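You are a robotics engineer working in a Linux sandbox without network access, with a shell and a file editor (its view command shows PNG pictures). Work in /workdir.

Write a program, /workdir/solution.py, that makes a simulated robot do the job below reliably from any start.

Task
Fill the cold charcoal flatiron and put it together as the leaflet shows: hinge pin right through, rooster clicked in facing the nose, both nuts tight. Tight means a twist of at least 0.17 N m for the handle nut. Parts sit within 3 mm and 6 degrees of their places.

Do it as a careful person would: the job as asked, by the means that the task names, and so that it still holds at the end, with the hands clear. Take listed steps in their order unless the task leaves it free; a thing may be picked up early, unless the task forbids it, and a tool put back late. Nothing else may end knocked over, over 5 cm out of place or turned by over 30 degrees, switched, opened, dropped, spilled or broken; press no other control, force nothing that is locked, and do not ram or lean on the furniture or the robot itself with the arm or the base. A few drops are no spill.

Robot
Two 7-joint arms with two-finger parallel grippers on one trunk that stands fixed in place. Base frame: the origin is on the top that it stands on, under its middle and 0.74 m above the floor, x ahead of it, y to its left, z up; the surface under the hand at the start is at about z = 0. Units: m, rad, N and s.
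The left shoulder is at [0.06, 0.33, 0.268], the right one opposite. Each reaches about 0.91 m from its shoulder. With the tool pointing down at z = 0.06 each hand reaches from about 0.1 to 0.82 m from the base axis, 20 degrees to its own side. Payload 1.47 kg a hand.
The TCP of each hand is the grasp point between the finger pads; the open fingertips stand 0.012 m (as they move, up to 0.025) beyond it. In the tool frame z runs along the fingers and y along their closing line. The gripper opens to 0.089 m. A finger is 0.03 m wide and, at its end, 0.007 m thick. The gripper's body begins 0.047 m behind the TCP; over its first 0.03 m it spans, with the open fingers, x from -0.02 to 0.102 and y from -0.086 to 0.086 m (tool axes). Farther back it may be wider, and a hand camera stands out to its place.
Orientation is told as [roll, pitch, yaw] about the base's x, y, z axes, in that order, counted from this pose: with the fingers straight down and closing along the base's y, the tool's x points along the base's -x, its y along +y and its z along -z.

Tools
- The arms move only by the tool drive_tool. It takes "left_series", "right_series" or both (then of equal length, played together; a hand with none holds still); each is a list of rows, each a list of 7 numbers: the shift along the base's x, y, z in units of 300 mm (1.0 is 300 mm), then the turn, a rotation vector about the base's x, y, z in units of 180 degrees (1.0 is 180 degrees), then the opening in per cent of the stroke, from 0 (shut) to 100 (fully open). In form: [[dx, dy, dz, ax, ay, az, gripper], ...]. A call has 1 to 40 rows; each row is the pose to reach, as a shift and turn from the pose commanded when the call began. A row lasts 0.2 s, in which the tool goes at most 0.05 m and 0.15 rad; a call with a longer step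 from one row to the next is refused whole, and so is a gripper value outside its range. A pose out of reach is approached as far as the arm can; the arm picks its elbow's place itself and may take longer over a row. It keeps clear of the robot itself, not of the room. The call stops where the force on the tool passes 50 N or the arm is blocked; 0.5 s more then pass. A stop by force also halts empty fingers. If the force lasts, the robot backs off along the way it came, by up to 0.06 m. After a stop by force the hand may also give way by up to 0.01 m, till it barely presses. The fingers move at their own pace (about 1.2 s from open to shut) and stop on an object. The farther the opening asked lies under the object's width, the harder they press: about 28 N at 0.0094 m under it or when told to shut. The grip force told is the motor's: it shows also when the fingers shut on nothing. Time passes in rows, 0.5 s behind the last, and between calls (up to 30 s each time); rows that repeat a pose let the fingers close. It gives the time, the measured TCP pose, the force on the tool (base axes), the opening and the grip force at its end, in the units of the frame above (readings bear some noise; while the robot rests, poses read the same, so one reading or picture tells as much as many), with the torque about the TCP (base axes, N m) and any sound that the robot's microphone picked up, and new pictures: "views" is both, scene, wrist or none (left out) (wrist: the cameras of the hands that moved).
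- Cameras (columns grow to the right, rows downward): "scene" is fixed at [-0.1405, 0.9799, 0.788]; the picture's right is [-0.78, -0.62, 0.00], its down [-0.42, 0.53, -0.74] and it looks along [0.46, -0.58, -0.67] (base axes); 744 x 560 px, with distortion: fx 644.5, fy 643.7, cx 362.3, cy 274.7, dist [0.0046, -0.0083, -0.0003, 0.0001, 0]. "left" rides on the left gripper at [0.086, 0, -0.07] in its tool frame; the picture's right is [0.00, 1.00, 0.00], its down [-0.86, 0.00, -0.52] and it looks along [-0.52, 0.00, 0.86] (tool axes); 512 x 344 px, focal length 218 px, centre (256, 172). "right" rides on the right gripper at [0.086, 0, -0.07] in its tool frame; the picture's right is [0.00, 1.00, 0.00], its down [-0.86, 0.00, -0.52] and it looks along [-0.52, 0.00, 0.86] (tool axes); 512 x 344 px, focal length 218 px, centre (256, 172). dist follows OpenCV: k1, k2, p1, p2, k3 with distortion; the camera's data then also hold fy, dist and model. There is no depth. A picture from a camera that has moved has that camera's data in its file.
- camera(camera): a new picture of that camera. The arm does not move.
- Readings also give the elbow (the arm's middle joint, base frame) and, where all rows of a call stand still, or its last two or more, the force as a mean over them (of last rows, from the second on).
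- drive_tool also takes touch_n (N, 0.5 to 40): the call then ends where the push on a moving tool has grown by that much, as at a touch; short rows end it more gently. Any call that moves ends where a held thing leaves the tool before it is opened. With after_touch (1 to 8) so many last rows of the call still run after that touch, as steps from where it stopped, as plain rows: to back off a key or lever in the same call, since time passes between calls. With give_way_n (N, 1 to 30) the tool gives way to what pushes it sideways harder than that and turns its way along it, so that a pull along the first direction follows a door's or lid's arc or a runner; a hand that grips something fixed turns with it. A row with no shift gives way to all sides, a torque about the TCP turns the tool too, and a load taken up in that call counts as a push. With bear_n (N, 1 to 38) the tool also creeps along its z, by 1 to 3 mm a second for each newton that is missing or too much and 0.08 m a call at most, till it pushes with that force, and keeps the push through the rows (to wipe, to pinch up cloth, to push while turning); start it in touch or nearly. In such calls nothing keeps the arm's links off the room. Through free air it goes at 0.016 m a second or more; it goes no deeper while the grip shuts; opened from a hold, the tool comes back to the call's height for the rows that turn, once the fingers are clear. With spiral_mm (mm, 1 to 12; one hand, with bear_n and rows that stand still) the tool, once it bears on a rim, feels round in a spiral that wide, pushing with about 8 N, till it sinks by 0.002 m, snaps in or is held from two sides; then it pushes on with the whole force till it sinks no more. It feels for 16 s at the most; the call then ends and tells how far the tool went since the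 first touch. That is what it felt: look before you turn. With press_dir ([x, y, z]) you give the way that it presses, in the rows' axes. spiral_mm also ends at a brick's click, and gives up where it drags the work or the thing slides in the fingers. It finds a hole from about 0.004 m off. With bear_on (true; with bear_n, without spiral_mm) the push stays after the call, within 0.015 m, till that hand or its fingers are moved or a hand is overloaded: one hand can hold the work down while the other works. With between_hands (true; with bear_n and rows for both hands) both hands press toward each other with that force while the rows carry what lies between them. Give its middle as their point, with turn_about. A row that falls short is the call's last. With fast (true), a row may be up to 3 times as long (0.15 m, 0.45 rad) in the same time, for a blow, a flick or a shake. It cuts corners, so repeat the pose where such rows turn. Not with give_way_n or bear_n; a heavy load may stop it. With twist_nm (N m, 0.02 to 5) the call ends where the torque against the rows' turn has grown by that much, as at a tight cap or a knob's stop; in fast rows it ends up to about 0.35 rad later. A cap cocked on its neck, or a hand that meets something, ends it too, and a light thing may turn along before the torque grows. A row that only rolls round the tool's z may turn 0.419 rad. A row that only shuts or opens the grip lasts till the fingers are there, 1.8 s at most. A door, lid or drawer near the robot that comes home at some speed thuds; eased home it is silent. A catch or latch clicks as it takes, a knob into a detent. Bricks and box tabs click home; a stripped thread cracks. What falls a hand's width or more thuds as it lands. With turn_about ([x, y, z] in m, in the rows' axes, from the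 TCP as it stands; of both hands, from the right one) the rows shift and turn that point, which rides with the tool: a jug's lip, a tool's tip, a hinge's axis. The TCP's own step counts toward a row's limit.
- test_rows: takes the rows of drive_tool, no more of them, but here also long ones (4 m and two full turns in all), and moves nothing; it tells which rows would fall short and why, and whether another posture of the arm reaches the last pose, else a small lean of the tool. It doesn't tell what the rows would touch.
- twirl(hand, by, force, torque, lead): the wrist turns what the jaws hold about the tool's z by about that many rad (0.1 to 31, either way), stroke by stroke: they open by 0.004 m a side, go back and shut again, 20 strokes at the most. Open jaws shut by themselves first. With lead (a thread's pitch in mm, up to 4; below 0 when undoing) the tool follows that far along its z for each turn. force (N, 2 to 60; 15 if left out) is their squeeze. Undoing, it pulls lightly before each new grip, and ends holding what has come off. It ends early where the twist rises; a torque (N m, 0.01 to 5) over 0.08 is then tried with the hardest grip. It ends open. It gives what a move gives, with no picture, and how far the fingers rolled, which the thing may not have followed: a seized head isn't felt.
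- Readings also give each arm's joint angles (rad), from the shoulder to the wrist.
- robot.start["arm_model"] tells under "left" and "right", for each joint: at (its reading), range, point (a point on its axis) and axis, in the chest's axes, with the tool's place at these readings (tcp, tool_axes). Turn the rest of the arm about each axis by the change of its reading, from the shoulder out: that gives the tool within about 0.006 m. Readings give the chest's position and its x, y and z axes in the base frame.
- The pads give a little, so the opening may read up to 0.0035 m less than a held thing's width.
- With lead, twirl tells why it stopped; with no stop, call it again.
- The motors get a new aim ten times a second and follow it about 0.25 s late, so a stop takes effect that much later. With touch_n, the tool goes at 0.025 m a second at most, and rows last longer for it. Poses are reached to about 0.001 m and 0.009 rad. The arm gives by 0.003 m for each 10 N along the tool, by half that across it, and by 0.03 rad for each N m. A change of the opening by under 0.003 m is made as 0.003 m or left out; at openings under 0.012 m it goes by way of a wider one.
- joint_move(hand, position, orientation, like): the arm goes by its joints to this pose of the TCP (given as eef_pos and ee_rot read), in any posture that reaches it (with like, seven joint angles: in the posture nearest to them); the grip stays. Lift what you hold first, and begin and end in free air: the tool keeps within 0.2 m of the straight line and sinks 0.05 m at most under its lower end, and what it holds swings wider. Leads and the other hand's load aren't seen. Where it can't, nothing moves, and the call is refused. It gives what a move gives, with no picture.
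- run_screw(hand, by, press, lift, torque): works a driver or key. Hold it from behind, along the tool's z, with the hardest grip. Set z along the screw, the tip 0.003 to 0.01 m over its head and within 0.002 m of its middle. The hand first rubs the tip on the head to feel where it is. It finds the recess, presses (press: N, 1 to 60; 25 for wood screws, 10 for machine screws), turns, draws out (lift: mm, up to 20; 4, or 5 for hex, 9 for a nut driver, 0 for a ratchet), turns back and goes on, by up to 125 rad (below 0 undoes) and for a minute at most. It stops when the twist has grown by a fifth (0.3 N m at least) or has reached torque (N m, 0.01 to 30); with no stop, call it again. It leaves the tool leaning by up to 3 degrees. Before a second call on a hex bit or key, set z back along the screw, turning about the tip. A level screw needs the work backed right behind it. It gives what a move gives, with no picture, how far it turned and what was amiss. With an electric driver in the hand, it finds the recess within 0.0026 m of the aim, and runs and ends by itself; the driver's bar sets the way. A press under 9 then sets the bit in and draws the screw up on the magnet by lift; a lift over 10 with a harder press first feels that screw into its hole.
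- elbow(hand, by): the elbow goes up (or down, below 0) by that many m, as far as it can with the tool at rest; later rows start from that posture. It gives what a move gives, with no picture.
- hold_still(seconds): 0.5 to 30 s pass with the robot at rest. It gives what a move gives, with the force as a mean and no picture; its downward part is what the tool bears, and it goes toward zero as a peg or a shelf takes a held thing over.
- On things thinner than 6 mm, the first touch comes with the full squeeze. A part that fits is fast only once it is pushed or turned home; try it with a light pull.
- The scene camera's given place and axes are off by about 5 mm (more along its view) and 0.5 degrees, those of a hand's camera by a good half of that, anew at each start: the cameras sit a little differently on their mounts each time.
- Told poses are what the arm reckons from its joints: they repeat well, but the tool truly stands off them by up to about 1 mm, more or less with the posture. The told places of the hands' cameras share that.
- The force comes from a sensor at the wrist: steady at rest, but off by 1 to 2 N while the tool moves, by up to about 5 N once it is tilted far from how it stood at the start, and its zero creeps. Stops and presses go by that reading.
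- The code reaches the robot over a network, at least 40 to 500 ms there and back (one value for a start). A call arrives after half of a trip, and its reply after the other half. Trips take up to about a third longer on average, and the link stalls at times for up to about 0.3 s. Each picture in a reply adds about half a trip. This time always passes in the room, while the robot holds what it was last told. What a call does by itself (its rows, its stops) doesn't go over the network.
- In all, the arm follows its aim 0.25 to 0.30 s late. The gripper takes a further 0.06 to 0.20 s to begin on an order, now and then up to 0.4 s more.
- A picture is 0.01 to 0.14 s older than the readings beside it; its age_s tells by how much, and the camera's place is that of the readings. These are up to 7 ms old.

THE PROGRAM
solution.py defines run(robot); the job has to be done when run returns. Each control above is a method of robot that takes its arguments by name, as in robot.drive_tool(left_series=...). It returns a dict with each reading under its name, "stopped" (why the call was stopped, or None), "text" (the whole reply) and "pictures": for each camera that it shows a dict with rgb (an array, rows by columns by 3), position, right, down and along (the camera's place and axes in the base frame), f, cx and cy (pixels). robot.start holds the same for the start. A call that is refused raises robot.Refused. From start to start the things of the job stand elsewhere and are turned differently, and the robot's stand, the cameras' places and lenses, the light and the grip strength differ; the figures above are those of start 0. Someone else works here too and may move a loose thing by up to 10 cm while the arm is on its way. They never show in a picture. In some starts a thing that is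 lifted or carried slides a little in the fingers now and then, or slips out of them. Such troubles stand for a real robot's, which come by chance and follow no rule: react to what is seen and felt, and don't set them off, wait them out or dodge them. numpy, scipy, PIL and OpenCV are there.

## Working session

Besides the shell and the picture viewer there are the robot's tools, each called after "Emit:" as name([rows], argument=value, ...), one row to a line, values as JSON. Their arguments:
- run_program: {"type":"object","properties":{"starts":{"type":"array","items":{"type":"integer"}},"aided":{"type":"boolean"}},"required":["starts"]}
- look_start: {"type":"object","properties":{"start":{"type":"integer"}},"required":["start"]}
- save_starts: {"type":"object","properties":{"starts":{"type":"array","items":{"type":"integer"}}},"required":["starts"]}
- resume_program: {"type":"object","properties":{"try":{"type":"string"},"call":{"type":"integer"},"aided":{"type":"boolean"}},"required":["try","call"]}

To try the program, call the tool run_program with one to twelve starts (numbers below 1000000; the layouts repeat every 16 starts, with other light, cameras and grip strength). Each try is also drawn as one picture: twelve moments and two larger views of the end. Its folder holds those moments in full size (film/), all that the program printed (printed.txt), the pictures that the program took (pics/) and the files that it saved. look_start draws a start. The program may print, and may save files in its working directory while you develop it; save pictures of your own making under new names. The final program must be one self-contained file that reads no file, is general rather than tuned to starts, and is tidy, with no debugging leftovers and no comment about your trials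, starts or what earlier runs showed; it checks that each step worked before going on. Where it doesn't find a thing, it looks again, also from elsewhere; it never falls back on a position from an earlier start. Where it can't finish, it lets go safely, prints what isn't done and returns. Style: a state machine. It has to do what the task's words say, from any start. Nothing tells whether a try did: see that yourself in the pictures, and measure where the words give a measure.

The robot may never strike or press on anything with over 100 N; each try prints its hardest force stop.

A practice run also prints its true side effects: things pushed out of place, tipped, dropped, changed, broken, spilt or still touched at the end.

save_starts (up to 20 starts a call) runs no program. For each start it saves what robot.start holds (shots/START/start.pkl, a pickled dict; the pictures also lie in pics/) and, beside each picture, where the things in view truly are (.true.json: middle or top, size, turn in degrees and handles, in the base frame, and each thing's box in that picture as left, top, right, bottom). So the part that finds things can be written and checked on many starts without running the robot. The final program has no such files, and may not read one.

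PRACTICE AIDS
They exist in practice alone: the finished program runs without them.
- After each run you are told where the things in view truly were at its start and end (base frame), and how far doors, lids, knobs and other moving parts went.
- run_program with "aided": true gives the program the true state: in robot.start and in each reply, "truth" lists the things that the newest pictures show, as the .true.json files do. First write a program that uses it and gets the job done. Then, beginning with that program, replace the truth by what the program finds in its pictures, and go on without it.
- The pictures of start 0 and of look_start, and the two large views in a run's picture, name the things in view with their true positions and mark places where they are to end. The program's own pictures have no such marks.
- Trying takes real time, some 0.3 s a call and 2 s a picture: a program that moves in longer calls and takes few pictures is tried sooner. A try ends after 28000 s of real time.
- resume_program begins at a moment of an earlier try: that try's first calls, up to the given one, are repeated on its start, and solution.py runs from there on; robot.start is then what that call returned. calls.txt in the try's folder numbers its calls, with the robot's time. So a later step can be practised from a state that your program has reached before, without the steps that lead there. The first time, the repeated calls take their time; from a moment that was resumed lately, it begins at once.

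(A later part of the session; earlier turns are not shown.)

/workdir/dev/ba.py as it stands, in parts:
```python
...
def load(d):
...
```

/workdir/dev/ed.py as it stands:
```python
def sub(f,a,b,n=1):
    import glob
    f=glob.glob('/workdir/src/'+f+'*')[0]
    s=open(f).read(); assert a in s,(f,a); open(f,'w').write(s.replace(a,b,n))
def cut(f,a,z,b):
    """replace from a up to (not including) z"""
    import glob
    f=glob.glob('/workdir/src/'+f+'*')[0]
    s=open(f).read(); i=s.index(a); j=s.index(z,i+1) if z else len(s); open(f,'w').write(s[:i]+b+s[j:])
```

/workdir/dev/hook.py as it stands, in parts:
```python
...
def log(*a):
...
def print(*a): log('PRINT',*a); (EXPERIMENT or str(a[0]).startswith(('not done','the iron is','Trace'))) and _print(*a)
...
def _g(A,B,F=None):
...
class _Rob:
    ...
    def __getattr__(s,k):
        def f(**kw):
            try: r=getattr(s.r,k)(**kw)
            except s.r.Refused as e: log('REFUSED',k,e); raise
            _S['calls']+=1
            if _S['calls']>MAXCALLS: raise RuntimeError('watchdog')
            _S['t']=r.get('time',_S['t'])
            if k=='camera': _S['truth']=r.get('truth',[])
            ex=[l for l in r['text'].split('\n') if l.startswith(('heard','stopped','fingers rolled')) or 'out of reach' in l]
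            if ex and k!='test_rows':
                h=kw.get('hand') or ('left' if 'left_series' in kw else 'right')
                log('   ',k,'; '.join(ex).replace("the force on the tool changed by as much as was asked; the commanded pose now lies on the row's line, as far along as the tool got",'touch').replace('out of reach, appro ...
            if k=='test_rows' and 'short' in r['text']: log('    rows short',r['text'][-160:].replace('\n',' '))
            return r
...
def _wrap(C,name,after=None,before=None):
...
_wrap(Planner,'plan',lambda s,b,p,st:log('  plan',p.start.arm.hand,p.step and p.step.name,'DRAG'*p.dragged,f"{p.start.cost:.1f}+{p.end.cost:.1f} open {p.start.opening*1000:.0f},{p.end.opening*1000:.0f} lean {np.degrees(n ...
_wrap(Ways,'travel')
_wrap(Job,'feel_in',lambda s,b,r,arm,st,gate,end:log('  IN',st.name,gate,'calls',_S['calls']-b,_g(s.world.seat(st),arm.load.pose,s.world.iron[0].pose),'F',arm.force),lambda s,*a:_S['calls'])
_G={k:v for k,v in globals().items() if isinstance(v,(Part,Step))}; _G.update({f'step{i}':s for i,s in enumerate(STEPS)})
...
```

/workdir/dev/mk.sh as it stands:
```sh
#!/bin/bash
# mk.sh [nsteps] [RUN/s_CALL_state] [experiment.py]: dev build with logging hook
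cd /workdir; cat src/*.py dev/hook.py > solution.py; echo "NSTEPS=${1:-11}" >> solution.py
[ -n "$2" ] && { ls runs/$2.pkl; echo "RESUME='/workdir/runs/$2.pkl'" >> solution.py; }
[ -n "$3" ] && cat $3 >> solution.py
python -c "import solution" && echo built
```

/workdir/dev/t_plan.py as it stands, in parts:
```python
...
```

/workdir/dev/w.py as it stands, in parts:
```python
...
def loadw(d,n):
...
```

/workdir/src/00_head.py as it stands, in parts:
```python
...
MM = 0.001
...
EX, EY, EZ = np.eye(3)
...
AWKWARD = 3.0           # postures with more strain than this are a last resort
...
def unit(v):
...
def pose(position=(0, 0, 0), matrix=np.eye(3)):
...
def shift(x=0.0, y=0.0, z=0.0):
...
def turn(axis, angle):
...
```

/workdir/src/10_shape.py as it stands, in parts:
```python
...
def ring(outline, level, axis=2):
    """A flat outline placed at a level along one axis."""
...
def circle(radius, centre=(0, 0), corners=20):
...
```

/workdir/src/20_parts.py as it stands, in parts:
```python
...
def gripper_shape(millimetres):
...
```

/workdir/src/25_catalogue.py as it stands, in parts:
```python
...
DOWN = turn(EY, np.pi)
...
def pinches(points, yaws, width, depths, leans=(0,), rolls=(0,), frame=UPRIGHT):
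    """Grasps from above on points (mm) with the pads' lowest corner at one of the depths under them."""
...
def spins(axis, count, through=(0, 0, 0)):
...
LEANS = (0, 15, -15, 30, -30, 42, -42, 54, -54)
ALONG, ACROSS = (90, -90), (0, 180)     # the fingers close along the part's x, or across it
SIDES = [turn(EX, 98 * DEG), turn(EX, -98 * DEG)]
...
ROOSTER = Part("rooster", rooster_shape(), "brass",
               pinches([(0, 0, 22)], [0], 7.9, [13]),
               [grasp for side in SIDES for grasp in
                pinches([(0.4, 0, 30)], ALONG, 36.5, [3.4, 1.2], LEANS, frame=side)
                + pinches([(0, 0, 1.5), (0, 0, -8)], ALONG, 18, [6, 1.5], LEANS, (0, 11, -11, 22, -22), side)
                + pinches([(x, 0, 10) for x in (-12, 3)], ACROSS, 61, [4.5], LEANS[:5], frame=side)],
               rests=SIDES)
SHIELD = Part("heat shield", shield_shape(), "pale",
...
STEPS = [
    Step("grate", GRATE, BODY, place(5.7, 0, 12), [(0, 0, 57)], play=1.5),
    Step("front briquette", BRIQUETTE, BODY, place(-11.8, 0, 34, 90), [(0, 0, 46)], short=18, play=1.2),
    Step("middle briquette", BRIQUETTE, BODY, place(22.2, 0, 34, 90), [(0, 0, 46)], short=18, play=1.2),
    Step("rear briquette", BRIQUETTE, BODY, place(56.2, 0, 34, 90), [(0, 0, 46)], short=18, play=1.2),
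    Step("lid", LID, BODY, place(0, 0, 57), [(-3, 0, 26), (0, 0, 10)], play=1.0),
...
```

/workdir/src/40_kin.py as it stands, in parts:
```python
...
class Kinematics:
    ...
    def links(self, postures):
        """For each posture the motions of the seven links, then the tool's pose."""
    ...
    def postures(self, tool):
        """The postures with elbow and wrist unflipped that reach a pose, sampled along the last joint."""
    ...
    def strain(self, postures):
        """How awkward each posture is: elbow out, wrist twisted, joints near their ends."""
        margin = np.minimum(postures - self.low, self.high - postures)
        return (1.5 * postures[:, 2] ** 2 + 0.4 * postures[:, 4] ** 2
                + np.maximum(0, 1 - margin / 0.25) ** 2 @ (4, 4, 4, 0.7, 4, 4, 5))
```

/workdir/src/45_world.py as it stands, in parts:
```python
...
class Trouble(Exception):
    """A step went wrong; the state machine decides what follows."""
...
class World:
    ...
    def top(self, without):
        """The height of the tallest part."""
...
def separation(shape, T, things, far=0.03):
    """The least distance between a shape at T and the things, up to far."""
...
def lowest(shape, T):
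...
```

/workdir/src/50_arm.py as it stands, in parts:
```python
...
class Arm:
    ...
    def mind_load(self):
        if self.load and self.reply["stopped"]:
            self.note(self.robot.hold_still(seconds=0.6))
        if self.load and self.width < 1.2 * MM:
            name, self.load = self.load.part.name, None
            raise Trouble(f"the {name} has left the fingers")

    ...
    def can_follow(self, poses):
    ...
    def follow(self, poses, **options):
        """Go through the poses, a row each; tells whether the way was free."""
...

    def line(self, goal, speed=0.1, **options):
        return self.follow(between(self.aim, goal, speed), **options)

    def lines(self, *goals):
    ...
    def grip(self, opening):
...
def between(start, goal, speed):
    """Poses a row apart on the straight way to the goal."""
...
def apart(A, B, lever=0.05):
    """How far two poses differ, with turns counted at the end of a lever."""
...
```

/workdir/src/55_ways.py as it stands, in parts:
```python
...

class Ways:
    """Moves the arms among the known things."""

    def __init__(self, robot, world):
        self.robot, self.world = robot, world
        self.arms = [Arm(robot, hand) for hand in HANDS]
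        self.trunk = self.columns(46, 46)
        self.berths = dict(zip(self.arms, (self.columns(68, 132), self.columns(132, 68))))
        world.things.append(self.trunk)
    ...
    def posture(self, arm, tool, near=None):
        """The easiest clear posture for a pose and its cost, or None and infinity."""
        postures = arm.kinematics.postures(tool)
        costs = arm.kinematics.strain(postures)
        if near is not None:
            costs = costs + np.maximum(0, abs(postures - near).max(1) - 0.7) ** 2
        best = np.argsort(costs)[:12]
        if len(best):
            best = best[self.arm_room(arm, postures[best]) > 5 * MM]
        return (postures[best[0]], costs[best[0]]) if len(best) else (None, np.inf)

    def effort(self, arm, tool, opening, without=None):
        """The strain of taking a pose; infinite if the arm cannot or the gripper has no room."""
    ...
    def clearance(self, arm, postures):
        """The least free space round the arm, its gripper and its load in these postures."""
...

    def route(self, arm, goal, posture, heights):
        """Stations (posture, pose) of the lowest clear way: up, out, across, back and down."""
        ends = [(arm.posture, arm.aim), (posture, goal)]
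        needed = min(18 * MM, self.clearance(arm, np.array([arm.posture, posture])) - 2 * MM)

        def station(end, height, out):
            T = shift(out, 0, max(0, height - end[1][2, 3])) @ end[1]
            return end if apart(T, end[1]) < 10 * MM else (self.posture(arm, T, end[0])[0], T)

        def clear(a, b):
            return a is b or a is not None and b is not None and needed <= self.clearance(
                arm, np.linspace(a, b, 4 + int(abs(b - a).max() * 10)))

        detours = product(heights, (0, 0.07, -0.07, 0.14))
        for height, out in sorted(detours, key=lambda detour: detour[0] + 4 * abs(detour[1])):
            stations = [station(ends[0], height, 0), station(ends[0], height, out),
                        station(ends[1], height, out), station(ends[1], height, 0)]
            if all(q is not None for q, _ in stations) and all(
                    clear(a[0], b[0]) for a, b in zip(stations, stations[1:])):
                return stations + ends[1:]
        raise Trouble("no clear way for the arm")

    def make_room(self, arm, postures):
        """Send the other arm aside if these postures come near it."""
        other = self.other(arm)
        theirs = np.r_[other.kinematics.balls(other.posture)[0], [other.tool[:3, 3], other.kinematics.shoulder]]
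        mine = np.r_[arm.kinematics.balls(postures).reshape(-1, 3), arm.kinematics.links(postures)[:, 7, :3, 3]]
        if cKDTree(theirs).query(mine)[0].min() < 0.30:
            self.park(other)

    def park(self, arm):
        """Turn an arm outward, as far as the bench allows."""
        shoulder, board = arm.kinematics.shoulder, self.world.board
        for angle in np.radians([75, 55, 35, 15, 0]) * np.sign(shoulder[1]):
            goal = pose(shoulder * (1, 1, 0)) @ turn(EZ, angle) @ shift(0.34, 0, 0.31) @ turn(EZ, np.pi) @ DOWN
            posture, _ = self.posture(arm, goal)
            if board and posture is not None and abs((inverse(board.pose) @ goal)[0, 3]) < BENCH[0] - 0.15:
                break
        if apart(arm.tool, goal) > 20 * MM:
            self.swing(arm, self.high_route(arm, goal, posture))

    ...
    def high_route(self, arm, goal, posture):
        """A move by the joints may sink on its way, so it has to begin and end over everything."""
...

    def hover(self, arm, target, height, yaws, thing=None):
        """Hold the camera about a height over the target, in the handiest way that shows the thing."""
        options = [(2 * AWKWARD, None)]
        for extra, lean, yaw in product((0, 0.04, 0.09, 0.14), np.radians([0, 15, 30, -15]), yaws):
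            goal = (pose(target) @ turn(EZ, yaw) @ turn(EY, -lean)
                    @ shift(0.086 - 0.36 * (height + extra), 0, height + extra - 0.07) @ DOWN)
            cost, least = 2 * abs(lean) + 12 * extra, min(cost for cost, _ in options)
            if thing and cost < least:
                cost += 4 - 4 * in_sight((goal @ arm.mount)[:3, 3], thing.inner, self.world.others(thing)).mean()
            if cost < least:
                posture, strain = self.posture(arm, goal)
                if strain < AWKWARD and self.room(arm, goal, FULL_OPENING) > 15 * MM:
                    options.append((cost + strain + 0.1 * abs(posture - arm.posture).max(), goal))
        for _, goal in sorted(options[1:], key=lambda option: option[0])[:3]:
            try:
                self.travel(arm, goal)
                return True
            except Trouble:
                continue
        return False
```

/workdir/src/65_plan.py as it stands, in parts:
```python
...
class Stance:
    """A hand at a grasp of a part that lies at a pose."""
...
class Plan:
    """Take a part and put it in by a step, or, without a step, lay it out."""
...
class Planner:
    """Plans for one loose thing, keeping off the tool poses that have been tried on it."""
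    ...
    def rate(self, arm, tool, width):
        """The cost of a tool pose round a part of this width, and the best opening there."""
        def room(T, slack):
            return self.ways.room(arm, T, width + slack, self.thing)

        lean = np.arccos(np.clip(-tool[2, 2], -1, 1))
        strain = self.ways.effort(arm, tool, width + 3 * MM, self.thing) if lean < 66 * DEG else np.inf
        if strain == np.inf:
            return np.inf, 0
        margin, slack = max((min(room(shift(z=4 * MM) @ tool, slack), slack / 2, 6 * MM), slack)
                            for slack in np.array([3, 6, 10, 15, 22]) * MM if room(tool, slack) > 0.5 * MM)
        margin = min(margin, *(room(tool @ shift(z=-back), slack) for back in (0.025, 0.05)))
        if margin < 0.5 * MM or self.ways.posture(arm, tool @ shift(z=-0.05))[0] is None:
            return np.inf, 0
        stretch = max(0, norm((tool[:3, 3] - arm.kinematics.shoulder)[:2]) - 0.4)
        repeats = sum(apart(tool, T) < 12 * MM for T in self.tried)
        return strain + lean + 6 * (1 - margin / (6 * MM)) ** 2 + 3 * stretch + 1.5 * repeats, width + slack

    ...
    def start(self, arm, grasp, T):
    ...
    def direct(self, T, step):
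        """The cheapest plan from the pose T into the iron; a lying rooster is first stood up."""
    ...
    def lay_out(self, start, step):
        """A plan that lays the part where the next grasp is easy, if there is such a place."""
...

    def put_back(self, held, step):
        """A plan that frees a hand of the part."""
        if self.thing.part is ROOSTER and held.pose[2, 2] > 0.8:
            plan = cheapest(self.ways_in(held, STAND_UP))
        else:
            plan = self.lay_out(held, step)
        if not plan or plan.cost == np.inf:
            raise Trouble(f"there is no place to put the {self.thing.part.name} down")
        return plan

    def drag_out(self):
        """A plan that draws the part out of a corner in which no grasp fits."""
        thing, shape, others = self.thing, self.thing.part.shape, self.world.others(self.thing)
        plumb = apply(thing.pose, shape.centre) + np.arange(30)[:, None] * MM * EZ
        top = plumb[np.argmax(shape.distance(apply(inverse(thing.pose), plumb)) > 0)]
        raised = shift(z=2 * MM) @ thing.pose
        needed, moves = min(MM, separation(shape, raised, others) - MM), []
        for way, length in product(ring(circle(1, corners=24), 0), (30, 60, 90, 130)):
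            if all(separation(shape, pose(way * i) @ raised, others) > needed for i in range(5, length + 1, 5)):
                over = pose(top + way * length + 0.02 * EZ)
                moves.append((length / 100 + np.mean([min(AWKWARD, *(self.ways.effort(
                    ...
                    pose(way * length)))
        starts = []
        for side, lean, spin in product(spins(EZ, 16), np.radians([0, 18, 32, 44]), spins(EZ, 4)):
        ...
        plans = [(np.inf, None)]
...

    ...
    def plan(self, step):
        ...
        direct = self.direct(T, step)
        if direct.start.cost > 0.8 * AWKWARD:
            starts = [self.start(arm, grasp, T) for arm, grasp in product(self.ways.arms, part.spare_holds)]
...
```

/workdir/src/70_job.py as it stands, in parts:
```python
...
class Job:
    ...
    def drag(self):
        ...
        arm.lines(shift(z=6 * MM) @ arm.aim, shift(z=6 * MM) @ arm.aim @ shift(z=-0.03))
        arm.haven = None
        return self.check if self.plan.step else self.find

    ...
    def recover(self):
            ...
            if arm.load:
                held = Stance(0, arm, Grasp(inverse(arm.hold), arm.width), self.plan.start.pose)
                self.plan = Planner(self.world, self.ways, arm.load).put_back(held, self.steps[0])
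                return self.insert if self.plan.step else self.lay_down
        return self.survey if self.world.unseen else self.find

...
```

```bash
cd /workdir && cat >> dev/layouts.py <<'E'
def job(run,state):
    G={k:v for k,v in globals().items() if isinstance(v,(Part,Step))}; G.update({f'step{i}':s for i,s in enumerate(STEPS)}); G['robot']=None
    class U(pickle.Unpickler):
        def persistent_load(s,k): return G[k]
        def find_class(s,m,n): return globals()[n] if not m.startswith(('numpy','builtins')) else super().find_class(m,n)
    return U(open(glob.glob(f'/workdir/runs/{run}/s_{state}*')[0],'rb')).load()
E
cat > /tmp/t.py <<'E'
exec(open('/workdir/dev/layouts.py').read())
for n in range(49,76,3): v=loadw('030_start17',n); print(n,v.w['q'],v.tool[:3,3]*1000,v.tool[:3,0])
j=job('030_start29','210_rec'); a=j.ways.arms[0]; print(a.tool[:3],a.posture,separation(gripper_shape(54),a.tool,[j.ways.berths[a]]))
j=job('030_start22','445_find'); p=Planner(j.world,j.ways,j.thing); print(p.drag_out(), sorted(c for c,o in p.ratings.values())[:10],j.thing.pose[:3],lowest(ROOSTER.shape,j.thing.pose))
E
python /tmp/t.py; grep -h "OOR\|REFUSED\|rows short" runs/030*/log.txt | sed 's/.*(row [0-9]*: //; s/^[0-9]* [0-9]*s//; s/; short by.*//' | sort | uniq -c; grep -c "REFUSED" runs/030*/log.txt | tr '\n' ' '; dev/L 030_start22 524 524
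```

```text
49 [ 0.29 -1.02 -0.    3.12 -0.01  1.04 -1.25] [242.4 276.2 115. ] [ 0.02 -1.   -0.  ]
52 [ 0.29 -1.02 -0.    3.12 -0.    1.04 -1.25] [241.4 275.5 114.7] [ 0.03 -1.   -0.  ]
55 [ 0.29 -1.02  0.    3.12 -0.    1.04 -1.24] [241.4 275.5 114.6] [ 0.03 -1.   -0.  ]
58 [ 0.29 -1.02  0.    3.12  0.    1.04 -1.25] [241.3 275.4 114.3] [ 0.03 -1.   -0.  ]
61 [ 0.3  -1.02 -0.    3.12 -0.    1.04 -1.25] [241.4 275.3 114.5] [ 0.03 -1.   -0.  ]
64 [ 0.29 -1.02  0.    3.12  0.    1.04 -1.25] [242.1 275.  114.7] [ 0.03 -1.   -0.  ]
67 [ 0.3  -1.01 -0.    3.11 -0.    1.03 -1.24] [242.5 274.8 114.5] [ 0.03 -1.   -0.  ]
70 [ 0.29 -1.01 -0.    3.12 -0.    1.03 -1.25] [242.4 275.2 113.9] [ 0.02 -1.   -0.  ]
73 [ 0.29 -1.01 -0.01  3.11 -0.    1.04 -1.25] [242.5 275.4 114.4] [ 0.03 -1.   -0.  ]
[[ 0.42 -0.56  0.72  0.11]
 [-0.27 -0.83 -0.48  0.46]
 [ 0.87  0.01 -0.5   0.2 ]] [-2.   -0.39 -0.08  2.7   0.41  1.8  -2.76] 0.021214131
None [np.float64(0.28878742978945043), np.float64(0.28878789436602), np.float64(0.4334886010135668), np.float64(0.5685657111453994), np.float64(0.8993249497858032), np.float64(0.9011722597691102), np.float64(0.9682953729556589), np.float64(0.9684999275070432), np.float64(2.7742970208914715), np.float64(2.7788289659160883)] [[ 0.63  0.12  0.76  0.15]
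 [ 0.77 -0.03 -0.64  0.3 ]
 [-0.05  0.99 -0.11  0.02]] 0.009154727666020379
      6  REFUSED joint_move it found no way there; nothing moved
     22 the arm would meet the robot's body
runs/030_start16/log.txt:0 runs/030_start17/log.txt:0 runs/030_start20/log.txt:5 runs/030_start21/log.txt:0 runs/030_start22/log.txt:0 runs/030_start25/log.txt:0 runs/030_start29/log.txt:1 runs/030_start31/log.txt:0 524 drive_tool left hand OOR: row 2 (row 2: the arm would meet the robot's body; short by 0.025 m and 0.0 rad) F [0.1, 1.6, 0.0] z 0.2219 w 0.0888
524 TROUBLE travel the arm was stopped on its way [0.09, 0.17]
```

```bash
cd /workdir && cat > /tmp/e.py <<'E'
exec(open('/workdir/dev/ed.py').read())
sub('55','''costs = costs + np.maximum(0, abs(postures - near).max(1) - 0.7) ** 2''','''costs = costs + 0.5 * ((postures - near) ** 2).sum(1)''')
cut('55','    def route(','    def make_room','''    def route(self, arm, goal, posture, heights, detour):
        """Stations (posture, pose) of the lowest clear way, if any: up, out, across, back and down."""
        ends = [(arm.posture, arm.aim), (posture, goal)]
        needed = min(18 * MM, self.clearance(arm, np.array([arm.posture, posture])) - 2 * MM)

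        def station(end, height, ahead=0, outward=0):
            radial = unit((end[1][:3, 3] - arm.kinematics.shoulder) * (1, 1, 0))
            T = pose(ahead * EX + outward * radial + max(0, height - end[1][2, 3]) * EZ) @ end[1]
            return end if apart(T, end[1]) < 10 * MM else (self.posture(arm, T, end[0])[0], T)

        def clear(a, b):
            return a is b or needed <= self.clearance(arm, np.linspace(a, b, 4 + int(abs(b - a).max() * 10)))

        for height in heights:
            stations = [station(ends[0], height), station(ends[0], height, *detour),
                        station(ends[1], height, *detour), station(ends[1], height)]
            if all(q is not None for q, _ in stations) and all(
                    clear(a[0], b[0]) for a, b in zip(stations, stations[1:])):
                return stations + ends[1:]
        return None

''')
sub('55','''        if apart(arm.tool, goal) > 20 * MM:
            self.swing(arm, self.high_route(arm, goal, posture))''','''        if apart(arm.tool, goal) > 20 * MM:
            self.go(arm, goal, posture)''')
cut('55','''        arm.haven = None
        if not (arm.load''','    def hover','''        self.go(arm, goal, posture)
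        arm.haven = goal

    def go(self, arm, goal, posture):
        arm.haven = None
        for move, detour in product([self.carry, self.swing] if arm.load else [self.swing, self.carry], DETOURS):
            if move(arm, goal, posture, detour):
                return
        raise Trouble("no clear way for the arm")

    def carry(self, arm, goal, posture, detour):
        """Go by rows, low down, which is gentle on a load; tells whether the arm got there."""
        stations = self.route(arm, goal, posture, np.arange(0.06, 0.4, 0.04), detour)
        if not stations:
            return False
        (_, up), (first, out), (last, back), (_, over), _ = stations
        shares = (1 - np.cos(np.linspace(0, np.pi, 4 + int(abs(last - first).max() * 12)))) / 2
        marks = [arm.aim, up, out, *arm.kinematics.links(first + shares[1:-1, None] * (last - first))[:, 7],
                 back, over, goal]
        rows = [T for a, b in zip(marks, marks[1:]) for T in between(a, b, 0.12)]
        return arm.can_follow(rows) and arm.arrived(arm.follow(rows))

    def swing(self, arm, goal, posture, detour):
        """Go by the joints; as the tool may sink on the way, that begins and ends over everything."""
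        hanging = arm.tool[2, 3] - lowest(arm.load.part.shape, arm.load.pose) if arm.load else 0
        least = self.world.top(arm.load) + 0.055 + max(0.025, hanging)
        stations = self.route(arm, goal, posture, min(least, 0.32) + np.arange(5) * 0.04, detour)
        if not stations:
            return False
        (_, up), (_, out), (last, back), (_, over), _ = stations
        try:
            return arm.arrived(arm.lines(up, out) and arm.swing(last, back) and arm.lines(over, goal))
        except self.robot.Refused:
            return False

''')
sub('55','class Ways:','''DETOURS = ((0, 0), (0.07, 0), (0, 0.1), (-0.07, 0), (0.14, 0))     # ahead, and away from the shoulder


class Ways:''')
sub('50','''    def line(self''','''    def arrived(self, free):
        """On a way through free air, falling short is harmless, but being stopped is not."""
        if not free and self.reply["stopped"]:
            raise Trouble("the arm was stopped on its way")
        return free

    def line(self''')
sub('50','hold_still(seconds=0.6)','hold_still(seconds=1.0)')
cut('25','''                + pinches([(0, 0, 1.5), (0, 0, -8)]''','               rests=SIDES','''                + pinches([(0, 0, 1.5), (0, 0, -8)], ALONG, 18, [7, 3.5], LEANS, (0, 8, -8, 16, -16), side)],
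''')
cut('65','    def put_back','    def drag_out','')
cut('65','        needed, moves = min','        starts = []','''        moves = []
        for way, length in product(ring(circle(1, corners=24), 0), (30, 60, 90, 130)):
            free = min(separation(shape, pose(way * i) @ raised, others) for i in range(5, length + 1, 5))
            if free > -2.5 * MM:
                efforts = [min(self.ways.effort(arm, pose(top + way * length + 0.02 * EZ) @ spin @ DOWN, 0.05, thing)
                               for arm in self.ways.arms) for spin in spins(EZ, 8)]
                moves.append((length / 100 - 300 * free + np.minimum(efforts, AWKWARD).mean(), pose(way * length)))
''')
sub('65','return strain + lean + 6','return strain + lean + lean ** 4 + 6')
cut('65','        if direct.start.cost > 0.8','','''        if direct.start.cost < 0.8 * AWKWARD:
            return direct
        starts = [self.start(arm, grasp, T) for arm, grasp in product(self.ways.arms, part.spare_holds)]
        starts = sorted((start for start in starts if start.cost + 1 < direct.start.cost), key=lambda start: start.cost)
        plans = (self.lay_out(start, step) for start in starts[:4])
        plan = next((plan for plan in plans if plan), direct)
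        if plan.start.cost > AWKWARD and sum(apart(T, earlier, 0) < 0.1 for earlier in self.tried) < 4:
            plan = self.drag_out() or plan
        if plan.cost == np.inf:
            raise Trouble(f"the {part.name} cannot be grasped where it lies")
        return plan
''')
cut('70','''                held = Stance(0''','        return self.survey if','''                self.plan = Plan(self.plan.start, self.plan.start)
                return self.lay_down
''')
s=open('dev/hook.py').read().replace("_wrap(Ways,'travel')","_wrap(Ways,'travel')\n_wrap(Arm,'grip',lambda s,b,r,o:o or log('   shut to',s.width))").replace("'w',r.get(h+'_grip_width'))","'w',r.get(h+'_grip_width'),*([r.get(h+'_joint angles')] if 'reach' in r['text'] else []))"); open('dev/hook.py','w').write(s)
E
python /tmp/e.py
cat > /tmp/x.py <<'E'
def EXPERIMENT(j):
    np.set_printoptions(precision=2)
    a=j.ways.arms[0]; j.world.unseen=.13
    a.grip(0)
    for y,yaw,e in((.276,1,0),(.276,1,.25),(.276,1,-.25),(.276,-1,.25),(.276,-1,-.25),(.312,1,.25),(.312,-1,-.25)):
        T=shift(.242,y,.24)@turn(EZ,yaw*np.pi/2)@DOWN
        P=a.kinematics.postures(T); q=P[np.argmin(abs(P[:,2]-e)+abs(P[:,6])*.01)]
        a.swing(q,T); q0=a.posture[2]; a.line(shift(z=-.12)@T,.1); q1=a.posture[2]
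        G=shift(z=.084-.24 if y<.3 else .074-.24)@T
        G=shift(y=-.004,z=.072-.24)@T if y<.3 else shift(y=.004,z=.072-.24)@T
        ok=a.line(G,.02); print(y,yaw,e,q0,q1,ok,_g(G,a.tool),a.posture,a.force)
        a.line(T,.1)
E
dev/mk.sh 11 "" /tmp/x.py; export OMP_NUM_THREADS=1; timeout 560 python dev/t_plan.py 0 4 6 13 9 12
```

```text
built
0: grat L0>0, briq L0>4, briq L0~0@15 L0>2, briq L0>3, lid L0>0, pin L0>2, roos L2~1@16 L1>3 L0>0, shie L0>0, hand L1>0, nut L0>0, nut L1>0, 12s
4: grat L0>0, briq L0>5, briq L0>2, briq L0>3, lid L0>0, pin L0>2, roos L2~2@20 L1>3 L0>0, shie L0>1, hand L0>0, nut L0>0, nut L0>0, 10s
6: grat L0>0, briq L0>5, briq L0>2, briq L0>3, lid L0>0, pin L0>2, roos L2D1@44[  -0. -130.] L1>3 L0>0, shie L0>1, hand L1>0, nut L0>0, nut L0>0, 11s
13: grat L1>0, briq L1>5, briq L0>2, briq L1~1@30 L0>3, lid L0>0, pin L0>2, roos L1~1@13 L1>3 L0>0, shie L0>1, hand L0>0, nut L0>0, nut L0>0, 12s
9: grat L0>0, briq L0>4, briq L1D1@32[-26.  15.] L1D1@32[ 0. 30.] L1~1@30 L0>2, briq L0~1@20 L0>3, lid L0>0, pin L0>2, roos L1>3 L0>0, shie L0>0, hand R1~0@28 L0>0, nut L1>0, nut L0>0, 41s
12: grat L0>0, briq L0>5, briq L1~0@19 L0>2, briq L1~1@30 L0>3, lid L0>0, pin L0>2, roos L1>2 L0>0, shie L0~0@0 L0>1, hand L0>0, nut L0>0, nut L1>0, 17s
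```

Emit:
run_program(starts=[20], aided=true)

```text
start 20: the program ran to its end; ended at 88 s after 29 calls; force stops 0; side effects: none; picture: runs/031_start20/film.png
truly, at the start (base frame, m): fire grate middle [0.143, 0.581, 0.023], turned 23.0 degrees; charcoal briquette middle [0.286, 0.623, 0.021], turned 58.0 degrees; charcoal briquette middle [0.374, 0.517, 0.021], turned 11.0 degrees; charcoal briquette middle [0.469, 0.602, 0.012], turned -25.0 degrees; flatiron lid middle [0.196, 0.003, 0.061], turned 95.0 degrees; hinge pin middle [0.372, 0.145, 0.026], turned -90.0 degrees; heat shield middle [0.372, 0.279, 0.015], turned 20.0 degrees; wooden handle middle [0.34, 0.006, 0.02], turned -54.0 degrees; rooster latch middle [0.165, 0.232, 0.017], turned 92.0 degrees; handle nut middle [0.423, 0.078, 0.016], turned 64.0 degrees; handle nut middle [0.523, 0.01, 0.007], turned -106.0 degrees; charcoal flatiron leaflet middle [0.565, 0.3, 0.133], turned -90.0 degrees; flatiron body middle [0.242, 0.3, 0.05], turned -90.0 degrees; charcoal flatiron work board middle [0.292, 0.3, 0.017], turned -90.0 degrees
truly, at the end (base frame, m): fire grate middle [0.143, 0.581, 0.023], turned 23.0 degrees; charcoal briquette middle [0.286, 0.623, 0.021], turned 58.0 degrees; charcoal briquette middle [0.374, 0.517, 0.021], turned 11.0 degrees; charcoal briquette middle [0.469, 0.602, 0.012], turned -25.0 degrees; hinge pin middle [0.372, 0.145, 0.026], turned -90.0 degrees; heat shield middle [0.372, 0.279, 0.015], turned 20.0 degrees; wooden handle middle [0.34, 0.006, 0.02], turned -54.0 degrees; rooster latch middle [0.165, 0.232, 0.017], turned 92.0 degrees; handle nut middle [0.423, 0.078, 0.016], turned 64.0 degrees; handle nut middle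 [0.523, 0.01, 0.007], turned -106.0 degrees; flatiron body middle [0.242, 0.3, 0.05], turned -90.0 degrees; charcoal flatiron work board middle [0.292, 0.3, 0.017], turned -90.0 degrees; charcoal flatiron leaflet middle [0.565, 0.3, 0.133], turned -90.0 degrees
0.276 1 0 -0.024 -0.044 True [-0.4 -0.2 -0.2][ 0.11 -0.11  0.18] [ 0.67 -0.92 -0.59  3.16 -0.6   0.91 -0.88] [ 0.1 -0.4 -0.2]
0.276 1 0.25 0.251 0.358 True [0.3 0.2 0.1][ 0.23  0.11 -0.05] [ 1.12 -1.37 -1.14  3.09 -1.13  1.39 -0.5 ] [ 0.1 -0.7  0.1]
0.276 1 -0.25 -0.244 -0.354 True [-0.1  0.3  0.1][ 0.11 -0.   -0.1 ] [ 0.67 -0.92 -0.59  3.16 -0.6   0.91 -0.89] [ 0.2 -0.5 -0.1]
0.276 -1 0.25 0.271 0.403 True [-0.1  0.3 -0.5][ 0.    0.   -0.18] [ 0.68 -0.92 -0.6   3.16 -0.61  0.91  2.26] [ 0.1 -0.3 -0.3]
0.276 -1 -0.25 -0.206 -0.286 True [ 0.  -0.1 -0.3][ 0.    0.   -0.13] [ 0.68 -0.92 -0.59  3.16 -0.6   0.9   2.26] [-0.1 -0.8 -0.3]
0.312 1 0.25 0.227 0.328 True [-0.3  0.2  0.2][ 0.   0.  -0.1] [ 0.87 -1.49 -1.17  3.11 -1.16  1.5  -0.73] [ 0.1 -0.3 -0.1]
0.312 -1 -0.25 -0.211 -0.314 True [ 0.1 -0.5 -0.1][ 0.    0.   -0.18] [ 0.6  -1.11 -0.85  3.16 -0.85  1.1   2.19] [ 0.2 -0.7  0.1]
```

```bash
cd /workdir && cat > /tmp/e.py <<'E'
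exec(open('/workdir/dev/ed.py').read())
sub('40','1.5 * postures[:, 2] ** 2','1.5 * (postures[:, 2] + 0.12) ** 2')
sub('40','''        """How awkward each posture is: elbow out, wrist twisted, joints near their ends."""''','''        """How awkward each posture is: elbow out, wrist twisted, joints near their ends.

        The elbow is best a little to the side to which it has to swing when the arm folds up."""''')
E
python /tmp/e.py; dev/mk.sh
```

```text
built
```

Emit:
run_program(starts=[16,17,20,22,25,29,31], aided=true)

```text
start 16: the program ran to its end; ended at 1142 s after 661 calls; force stops 0; side effects: none; picture: runs/032_start16/film.png
truly, at the start (base frame, m): fire grate middle [0.198, 0.595, 0.023], turned -53.0 degrees; charcoal briquette middle [0.301, 0.739, 0.012], turned -30.0 degrees; charcoal briquette middle [0.46, 0.432, 0.021], turned -84.0 degrees; charcoal briquette middle [0.452, 0.631, 0.021], turned 77.0 degrees; hinge pin middle [0.422, 0.145, 0.026], turned -90.0 degrees; heat shield middle [0.417, 0.252, 0.015], turned 110.0 degrees; wooden handle middle [0.377, 0.025, 0.02], turned -90.0 degrees; rooster latch middle [0.496, 0.576, 0.008], turned 14.0 degrees; handle nut middle [0.419, 0.041, 0.016], turned 175.0 degrees; handle nut middle [0.54, -0.014, 0.007], turned -116.0 degrees; charcoal flatiron leaflet middle [0.616, 0.28, 0.133], turned -86.0 degrees; flatiron body middle [0.292, 0.3, 0.05], turned -90.0 degrees; charcoal flatiron work board middle [0.342, 0.3, 0.017], turned -90.0 degrees
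truly, at the end (base frame, m): fire grate middle [0.292, 0.294, 0.039], turned -90.0 degrees; charcoal briquette middle [0.301, 0.541, 0.021], turned 58.0 degrees; charcoal briquette middle [0.303, 0.622, 0.021], turned 138.0 degrees; charcoal briquette middle [0.297, 0.311, 0.043], turned 89.0 degrees; flatiron lid middle [0.24, 0.026, 0.061], turned 58.0 degrees; hinge pin middle [0.422, 0.145, 0.026], turned -90.0 degrees; heat shield middle [0.417, 0.252, 0.015], turned 110.0 degrees; wooden handle middle [0.377, 0.025, 0.02], turned -90.0 degrees; rooster latch middle [0.496, 0.576, 0.008], turned 14.0 degrees; handle nut middle [0.419, 0.041, 0.016], turned 175.0 degrees; handle nut middle [0.54, -0.014, 0.007], turned -116.0 degrees; folded orange pouch middle [0.16, 0.865, 0.009], turned -96.0 degrees; folded green pouch middle [0.26, 0.9, 0.009], turned -86.0 degrees
truly, parts that move: pink mailer right inner wall turns from 90 (shut) to 0 (open) degrees: 0 at the start, 0 to 0 on the way, 0 at the end; pink mailer right lid wing turns from 90 (shut) to 0 (open) degrees: 0 at the start, 0 to 0 on the way, 0 at the end; pink mailer right back ear turns from 90 (shut) to 0 (open) degrees: 0 at the start, 0 to 0 on the way, 0 at the end
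not done: front briquette, middle briquette, rear briquette, lid, hinge pin, rooster, heat shield, handle, front nut, rear nut

start 17: the program ran to its end; ended at 1992 s after 1301 calls; force stops 0; side effects: coal nut1 is still touched; picture: runs/032_start17/film.png
truly, at the start (base frame, m): fire grate middle [0.125, 0.508, 0.023], turned 124.0 degrees; charcoal briquette middle [0.389, 0.717, 0.012], turned 87.0 degrees; charcoal briquette middle [0.424, 0.485, 0.021], turned 101.0 degrees; charcoal briquette middle [0.26, 0.508, 0.021], turned 0.0 degrees; hinge pin middle [0.372, 0.145, 0.026], turned -90.0 degrees; heat shield middle [0.376, 0.254, 0.015], turned 139.0 degrees; wooden handle middle [0.336, -0.076, 0.02], turned 96.0 degrees; rooster latch middle [0.401, 0.392, 0.017], turned 153.0 degrees; handle nut middle [0.54, 0.048, 0.007], turned 58.0 degrees; handle nut middle [0.488, -0.024, 0.007], turned -156.0 degrees; folded orange pouch middle [0.11, 0.865, 0.009], turned -96.0 degrees; coiled strap middle [0.011, 0.881, 0.009], turned 90.0 degrees; folded green pouch middle [0.21, 0.9, 0.009], turned -86.0 degrees; charcoal flatiron leaflet middle [0.578, 0.321, 0.133], turned -89.0 degrees; flatiron body middle [0.242, 0.299, 0.05], turned -90.0 degrees; pink mailer right inner wall middle [0.06, 1.006, 0.002], turned to 0.0 degrees (shut 90.0, open 0.0)
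truly, at the end (base frame, m): flatiron lid middle [0.241, 0.34, 0.118], turned -91.0 degrees; heat shield middle [0.241, 0.333, 0.095], turned -92.0 degrees; wooden handle middle [0.241, 0.334, 0.146], turned 89.0 degrees; rooster latch middle [0.244, 0.422, 0.088], turned -79.0 degrees; handle nut middle [0.243, 0.38, 0.18], turned 53.0 degrees; handle nut middle [0.242, 0.38, 0.166], turned 119.0 degrees; flatiron body middle [0.242, 0.339, 0.05], turned -92.0 degrees; charcoal flatiron work board middle [0.292, 0.3, 0.017], turned -90.0 degrees; charcoal flatiron leaflet middle [0.578, 0.321, 0.133], turned -89.0 degrees
truly, parts that move: pink mailer right inner wall turns from 90 (shut) to 0 (open) degrees: 0 at the start, 0 to 0 on the way, 0 at the end; pink mailer right back ear turns from 90 (shut) to 0 (open) degrees: 0 at the start, 0 to 0 on the way, 0 at the end
.robot.drive_tool(**self.series(rows), **options))
              ~~~~~~~~~~~~~~~~~~~~~^^^^^^^^^^^^^^^^^^^^^^^^^^^^^^^^
  File "solution.py", line 1945, in f
    if _S['calls']>MAXCALLS: raise RuntimeError('watchdog')
                             ^^^^^^^^^^^^^^^^^^^^^^^^^^^^^^
RuntimeError: watchdog

start 20: the program ran to its end; ended at 1685 s after 999 calls; force stops 0; side effects: none; picture: runs/032_start20/film.png
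truly, at the start (base frame, m): fire grate middle [0.143, 0.581, 0.023], turned 23.0 degrees; charcoal briquette middle [0.286, 0.623, 0.021], turned 58.0 degrees; charcoal briquette middle [0.374, 0.517, 0.021], turned 11.0 degrees; charcoal briquette middle [0.469, 0.602, 0.012], turned -25.0 degrees; flatiron lid middle [0.196, 0.003, 0.061], turned 95.0 degrees; hinge pin middle [0.372, 0.145, 0.026], turned -90.0 degrees; heat shield middle [0.372, 0.279, 0.015], turned 20.0 degrees; wooden handle middle [0.34, 0.006, 0.02], turned -54.0 degrees; rooster latch middle [0.165, 0.232, 0.017], turned 92.0 degrees; handle nut middle [0.423, 0.078, 0.016], turned 64.0 degrees; handle nut middle [0.523, 0.01, 0.007], turned -106.0 degrees; charcoal flatiron leaflet middle [0.565, 0.3, 0.133], turned -90.0 degrees; flatiron body middle [0.242, 0.3, 0.05], turned -90.0 degrees; charcoal flatiron work board middle [0.292, 0.3, 0.017], turned -90.0 degrees
truly, at the end (base frame, m): fire grate middle [0.22, 0.291, 0.042], turned -102.0 degrees; flatiron lid middle [0.226, 0.297, 0.121], turned -101.0 degrees; hinge pin middle [0.184, 0.206, 0.086], turned -99.0 degrees; heat shield middle [0.372, 0.279, 0.015], turned 20.0 degrees; wooden handle middle [0.34, 0.006, 0.02], turned -54.0 degrees; rooster latch middle [0.133, 0.237, 0.014], turned 84.0 degrees; handle nut middle [0.423, 0.078, 0.016], turned 64.0 degrees; handle nut middle [0.523, 0.01, 0.007], turned -106.0 degrees
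truly, parts that move: pink mailer right inner wall turns from 90 (shut) to 0 (open) degrees: 0 at the start, 0 to 0 on the way, 0 at the end; pink mailer right wall top turns from 90 (shut) to 0 (open) degrees: 0 at the start, 0 to 0 on the way, 0 at the end
not done: hinge pin, rooster, heat shield, handle, front nut, rear nut

start 22: the program ran to its end; ended at 1051 s after 678 calls; force stops 0; side effects: none; picture: runs/032_start22/film.png
truly, at the start (base frame, m): fire grate middle [0.21, 0.502, 0.027], turned 42.0 degrees; charcoal briquette middle [0.381, 0.629, 0.021], turned 57.0 degrees; charcoal briquette middle [0.252, 0.655, 0.021], turned -105.0 degrees; charcoal briquette middle [0.415, 0.482, 0.021], turned -35.0 degrees; flatiron lid middle [0.218, -0.026, 0.061], turned -102.0 degrees; hinge pin middle [0.372, 0.145, 0.026], turned -90.0 degrees; heat shield middle [0.409, 0.268, 0.015], turned 85.0 degrees; wooden handle middle [0.541, 0.008, 0.011], turned -163.0 degrees; rooster latch middle [0.161, 0.289, 0.017], turned 50.0 degrees; handle nut middle [0.415, 0.067, 0.016], turned -108.0 degrees; handle nut middle [0.402, 0.012, 0.016], turned -80.0 degrees; flatiron body middle [0.242, 0.299, 0.05], turned -90.0 degrees; charcoal flatiron leaflet middle [0.577, 0.382, 0.133], turned -90.0 degrees; charcoal flatiron work board middle [0.292, 0.3, 0.017], turned -90.0 degrees
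truly, at the end (base frame, m): flatiron lid middle [0.24, 0.299, 0.118], turned -90.0 degrees; hinge pin middle [0.234, 0.203, 0.079], turned -90.0 degrees; heat shield middle [0.409, 0.268, 0.015], turned 85.0 degrees; wooden handle middle [0.541, 0.008, 0.011], turned -163.0 degrees; rooster latch middle [0.161, 0.289, 0.017], turned 49.0 degrees; handle nut middle [0.415, 0.067, 0.016], turned -108.0 degrees; handle nut middle [0.402, 0.012, 0.016], turned -80.0 degrees
truly, parts that move: pink mailer right inner wall turns from 90 (shut) to 0 (open) degrees: 0 at the start, 0 to 0 on the way, 0 at the end
not done: rooster, heat shield, handle, front nut, rear nut

start 25: the program ran to its end; ended at 518 s after 647 calls; force stops 0; side effects: coal stick2 is still touched; picture: runs/032_start25/film.png
truly, at the start (base frame, m): fire grate middle [0.242, 0.612, 0.024], turned 168.0 degrees; charcoal briquette middle [0.463, 0.534, 0.021], turned 27.0 degrees; charcoal briquette middle [0.181, 0.33, 0.012], turned -178.0 degrees; charcoal briquette middle [0.183, 0.487, 0.017], turned -91.0 degrees; flatiron lid middle [0.27, 0.005, 0.061], turned -106.0 degrees; hinge pin middle [0.422, 0.145, 0.026], turned -90.0 degrees; heat shield middle [0.443, 0.289, 0.015], turned -114.0 degrees; wooden handle middle [0.424, -0.087, 0.016], turned 0.0 degrees; rooster latch middle [0.386, 0.697, 0.01], turned -7.0 degrees; handle nut middle [0.556, 0.024, 0.007], turned 71.0 degrees; handle nut middle [0.421, -0.024, 0.016], turned -166.0 degrees; coiled strap middle [0.061, 0.881, 0.009], turned 90.0 degrees; folded orange pouch middle [0.16, 0.865, 0.009], turned -96.0 degrees; flatiron body middle [0.292, 0.299, 0.05], turned -90.0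 degrees; charcoal flatiron work board middle [0.342, 0.3, 0.017], turned -90.0 degrees; charcoal flatiron leaflet middle [0.615, 0.3, 0.133], turned -90.0 degrees
truly, at the end (base frame, m): fire grate middle [0.292, 0.294, 0.039], turned -90.0 degrees; charcoal briquette middle [0.463, 0.534, 0.021], turned 27.0 degrees; charcoal briquette middle [0.159, 0.336, 0.012], turned -178.0 degrees; charcoal briquette middle [0.183, 0.487, 0.017], turned -91.0 degrees; flatiron lid middle [0.27, 0.005, 0.061], turned -106.0 degrees; hinge pin middle [0.422, 0.145, 0.026], turned -90.0 degrees; heat shield middle [0.443, 0.289, 0.015], turned -114.0 degrees; wooden handle middle [0.424, -0.087, 0.016], turned 0.0 degrees; rooster latch middle [0.386, 0.697, 0.01], turned -7.0 degrees; handle nut middle [0.556, 0.024, 0.007], turned 71.0 degrees; handle nut middle [0.421, -0.024, 0.016], turned -166.0 degrees; flatiron body middle [0.292, 0.299, 0.05], turned -90.0 degrees; charcoal flatiron work board middle [0.342, 0.3, 0.017], turned -90.0 degrees; charcoal flatiron leaflet middle [0.615, 0.3, 0.133], turned -90.0 degrees
truly, parts that move: pink mailer right inner wall turns from 90 (shut) to 0 (open) degrees: 0 at the start, 0 to 0 on the way, 0 at the end
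not done: front briquette, middle briquette, rear briquette, lid, hinge pin, rooster, heat shield, handle, front nut, rear nut

start 29: the program ran to its end; ended at 1844 s after 1301 calls; force stops 0; side effects: none; picture: runs/032_start29/film.png
truly, at the start (base frame, m): fire grate middle [0.255, 0.539, 0.027], turned -173.0 degrees; charcoal briquette middle [0.35, 0.681, 0.019], turned 45.0 degrees; charcoal briquette middle [0.422, 0.577, 0.021], turned 160.0 degrees; charcoal briquette middle [0.124, 0.452, 0.012], turned -34.0 degrees; hinge pin middle [0.372, 0.145, 0.026], turned -90.0 degrees; heat shield middle [0.378, 0.239, 0.015], turned 13.0 degrees; wooden handle middle [0.349, -0.068, 0.02], turned 159.0 degrees; rooster latch middle [0.441, 0.472, 0.011], turned -119.0 degrees; handle nut middle [0.481, 0.011, 0.007], turned 97.0 degrees; handle nut middle [0.412, 0.002, 0.016], turned -78.0 degrees; folded orange pouch middle [0.11, 0.865, 0.009], turned -96.0 degrees; coiled strap middle [0.01, 0.881, 0.009], turned 90.0 degrees; folded green pouch middle [0.21, 0.9, 0.009], turned -86.0 degrees; charcoal flatiron leaflet middle [0.578, 0.307, 0.133], turned -89.0 degrees; flatiron body middle [0.242, 0.3, 0.05], turned -90.0 degrees; charcoal flatiron work board middle [0.292, 0.3, 0.017], turned -90.0 degrees
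truly, at the end (base frame, m): fire grate middle [0.243, 0.294, 0.039], turned -90.0 degrees; flatiron lid middle [0.242, 0.299, 0.118], turned -90.0 degrees; hinge pin middle [0.237, 0.204, 0.079], turned -91.0 degrees; heat shield middle [0.243, 0.293, 0.095], turned -90.0 degrees; wooden handle middle [0.242, 0.294, 0.146], turned -89.0 degrees; rooster latch middle [0.242, 0.382, 0.087], turned -89.0 degrees; handle nut middle [0.481, 0.011, 0.007], turned 97.0 degrees; handle nut middle [0.412, 0.002, 0.016], turned -78.0 degrees; charcoal flatiron leaflet middle [0.578, 0.307, 0.133], turned -89.0 degrees; charcoal flatiron work board middle [0.292, 0.3, 0.017], turned -90.0 degrees; flatiron body middle [0.242, 0.299, 0.05], turned -90.0 degrees
truly, parts that move: pink mailer right inner wall turns from 90 (shut) to 0 (open) degrees: 0 at the start, 0 to 0 on the way, 0 at the end; pink mailer right wall top turns from 90 (shut) to 0 (open) degrees: 0 at the start, 0 to 0 on the way, 0 at the end
 line 1099, in look
    self.note(self.robot.hold_still(seconds=0.5))
              ~~~~~~~~~~~~~~~~~~~~~^^^^^^^^^^^^^
  File "solution.py", line 1945, in f
    if _S['calls']>MAXCALLS: raise RuntimeError('watchdog')
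                             ^^^^^^^^^^^^^^^^^^^^^^^^^^^^^^
RuntimeError: watchdog

start 31: the program ran to its end; ended at 1863 s after 1301 calls; force stops 0; side effects: none; picture: runs/032_start31/film.png
truly, at the start (base frame, m): fire grate middle [0.317, 0.222, 0.027], turned 2.0 degrees; charcoal briquette middle [0.187, 0.295, 0.018], turned -104.0 degrees; charcoal briquette middle [0.463, 0.275, 0.021], turned 67.0 degrees; charcoal briquette middle [0.458, 0.2, 0.021], turned -12.0 degrees; flatiron lid middle [0.151, -0.068, 0.052], turned -86.0 degrees; hinge pin middle [0.422, -0.105, 0.026], turned -90.0 degrees; heat shield middle [0.427, 0.05, 0.015], turned -90.0 degrees; wooden handle middle [0.595, -0.291, 0.011], turned -16.0 degrees; rooster latch middle [0.394, 0.453, 0.008], turned -94.0 degrees; handle nut middle [0.457, -0.149, 0.016], turned 26.0 degrees; handle nut middle [0.491, -0.226, 0.011], turned 41.0 degrees; flatiron body middle [0.292, 0.049, 0.05], turned -90.0 degrees; charcoal flatiron work board middle [0.342, 0.05, 0.017], turned -90.0 degrees; charcoal flatiron leaflet middle [0.626, 0.041, 0.133], turned -89.0 degrees
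truly, at the end (base frame, m): flatiron lid middle [0.296, 0.051, 0.118], turned -76.0 degrees; hinge pin middle [0.314, -0.043, 0.079], turned -77.0 degrees; heat shield middle [0.297, 0.044, 0.095], turned -75.0 degrees; wooden handle middle [0.283, 0.044, 0.143], turned 86.0 degrees; rooster latch middle [0.275, 0.131, 0.087], turned -75.0 degrees; handle nut middle [0.457, -0.149, 0.016], turned 26.0 degrees; handle nut middle [0.491, -0.226, 0.011], turned 38.0 degrees; folded orange pouch middle [0.16, 0.615, 0.009], turned -96.0 degrees; coiled strap middle [0.061, 0.631, 0.009], turned 90.0 degrees; folded green pouch middle [0.26, 0.65, 0.009], turned -86.0 degrees; pink mailer right inner wall middle [0.11, 0.756, 0.002], turned to 0.0 degrees (shut 90.0, open 0.0); charcoal flatiron leaflet middle [0.626, 0.041, 0.133], turned -89.0 degrees; charcoal flatiron work board middle [0.342, 0.05, 0.017], turned -90.0 degrees; flatiron body middle [0.295, 0.051, 0.05], turned -75.0 degrees
truly, parts that move: pink mailer right inner wall turns from 90 (shut) to 0 (open) degrees: 0 at the start, 0 to 0 on the way, 0 at the end; pink mailer right outer wall turns from 90 (shut) to 0 (open) degrees: -0 at the start, -0 to -0 on the way, -0 at the end; pink mailer right wall top turns from 90 (shut) to 0 (open) degrees: 0 at the start, 0 to 0 on the way, 0 at the end
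 line 1099, in look
    self.note(self.robot.hold_still(seconds=0.5))
              ~~~~~~~~~~~~~~~~~~~~~^^^^^^^^^^^^^
  File "solution.py", line 1945, in f
    if _S['calls']>MAXCALLS: raise RuntimeError('watchdog')
                             ^^^^^^^^^^^^^^^^^^^^^^^^^^^^^^
RuntimeError: watchdog
```

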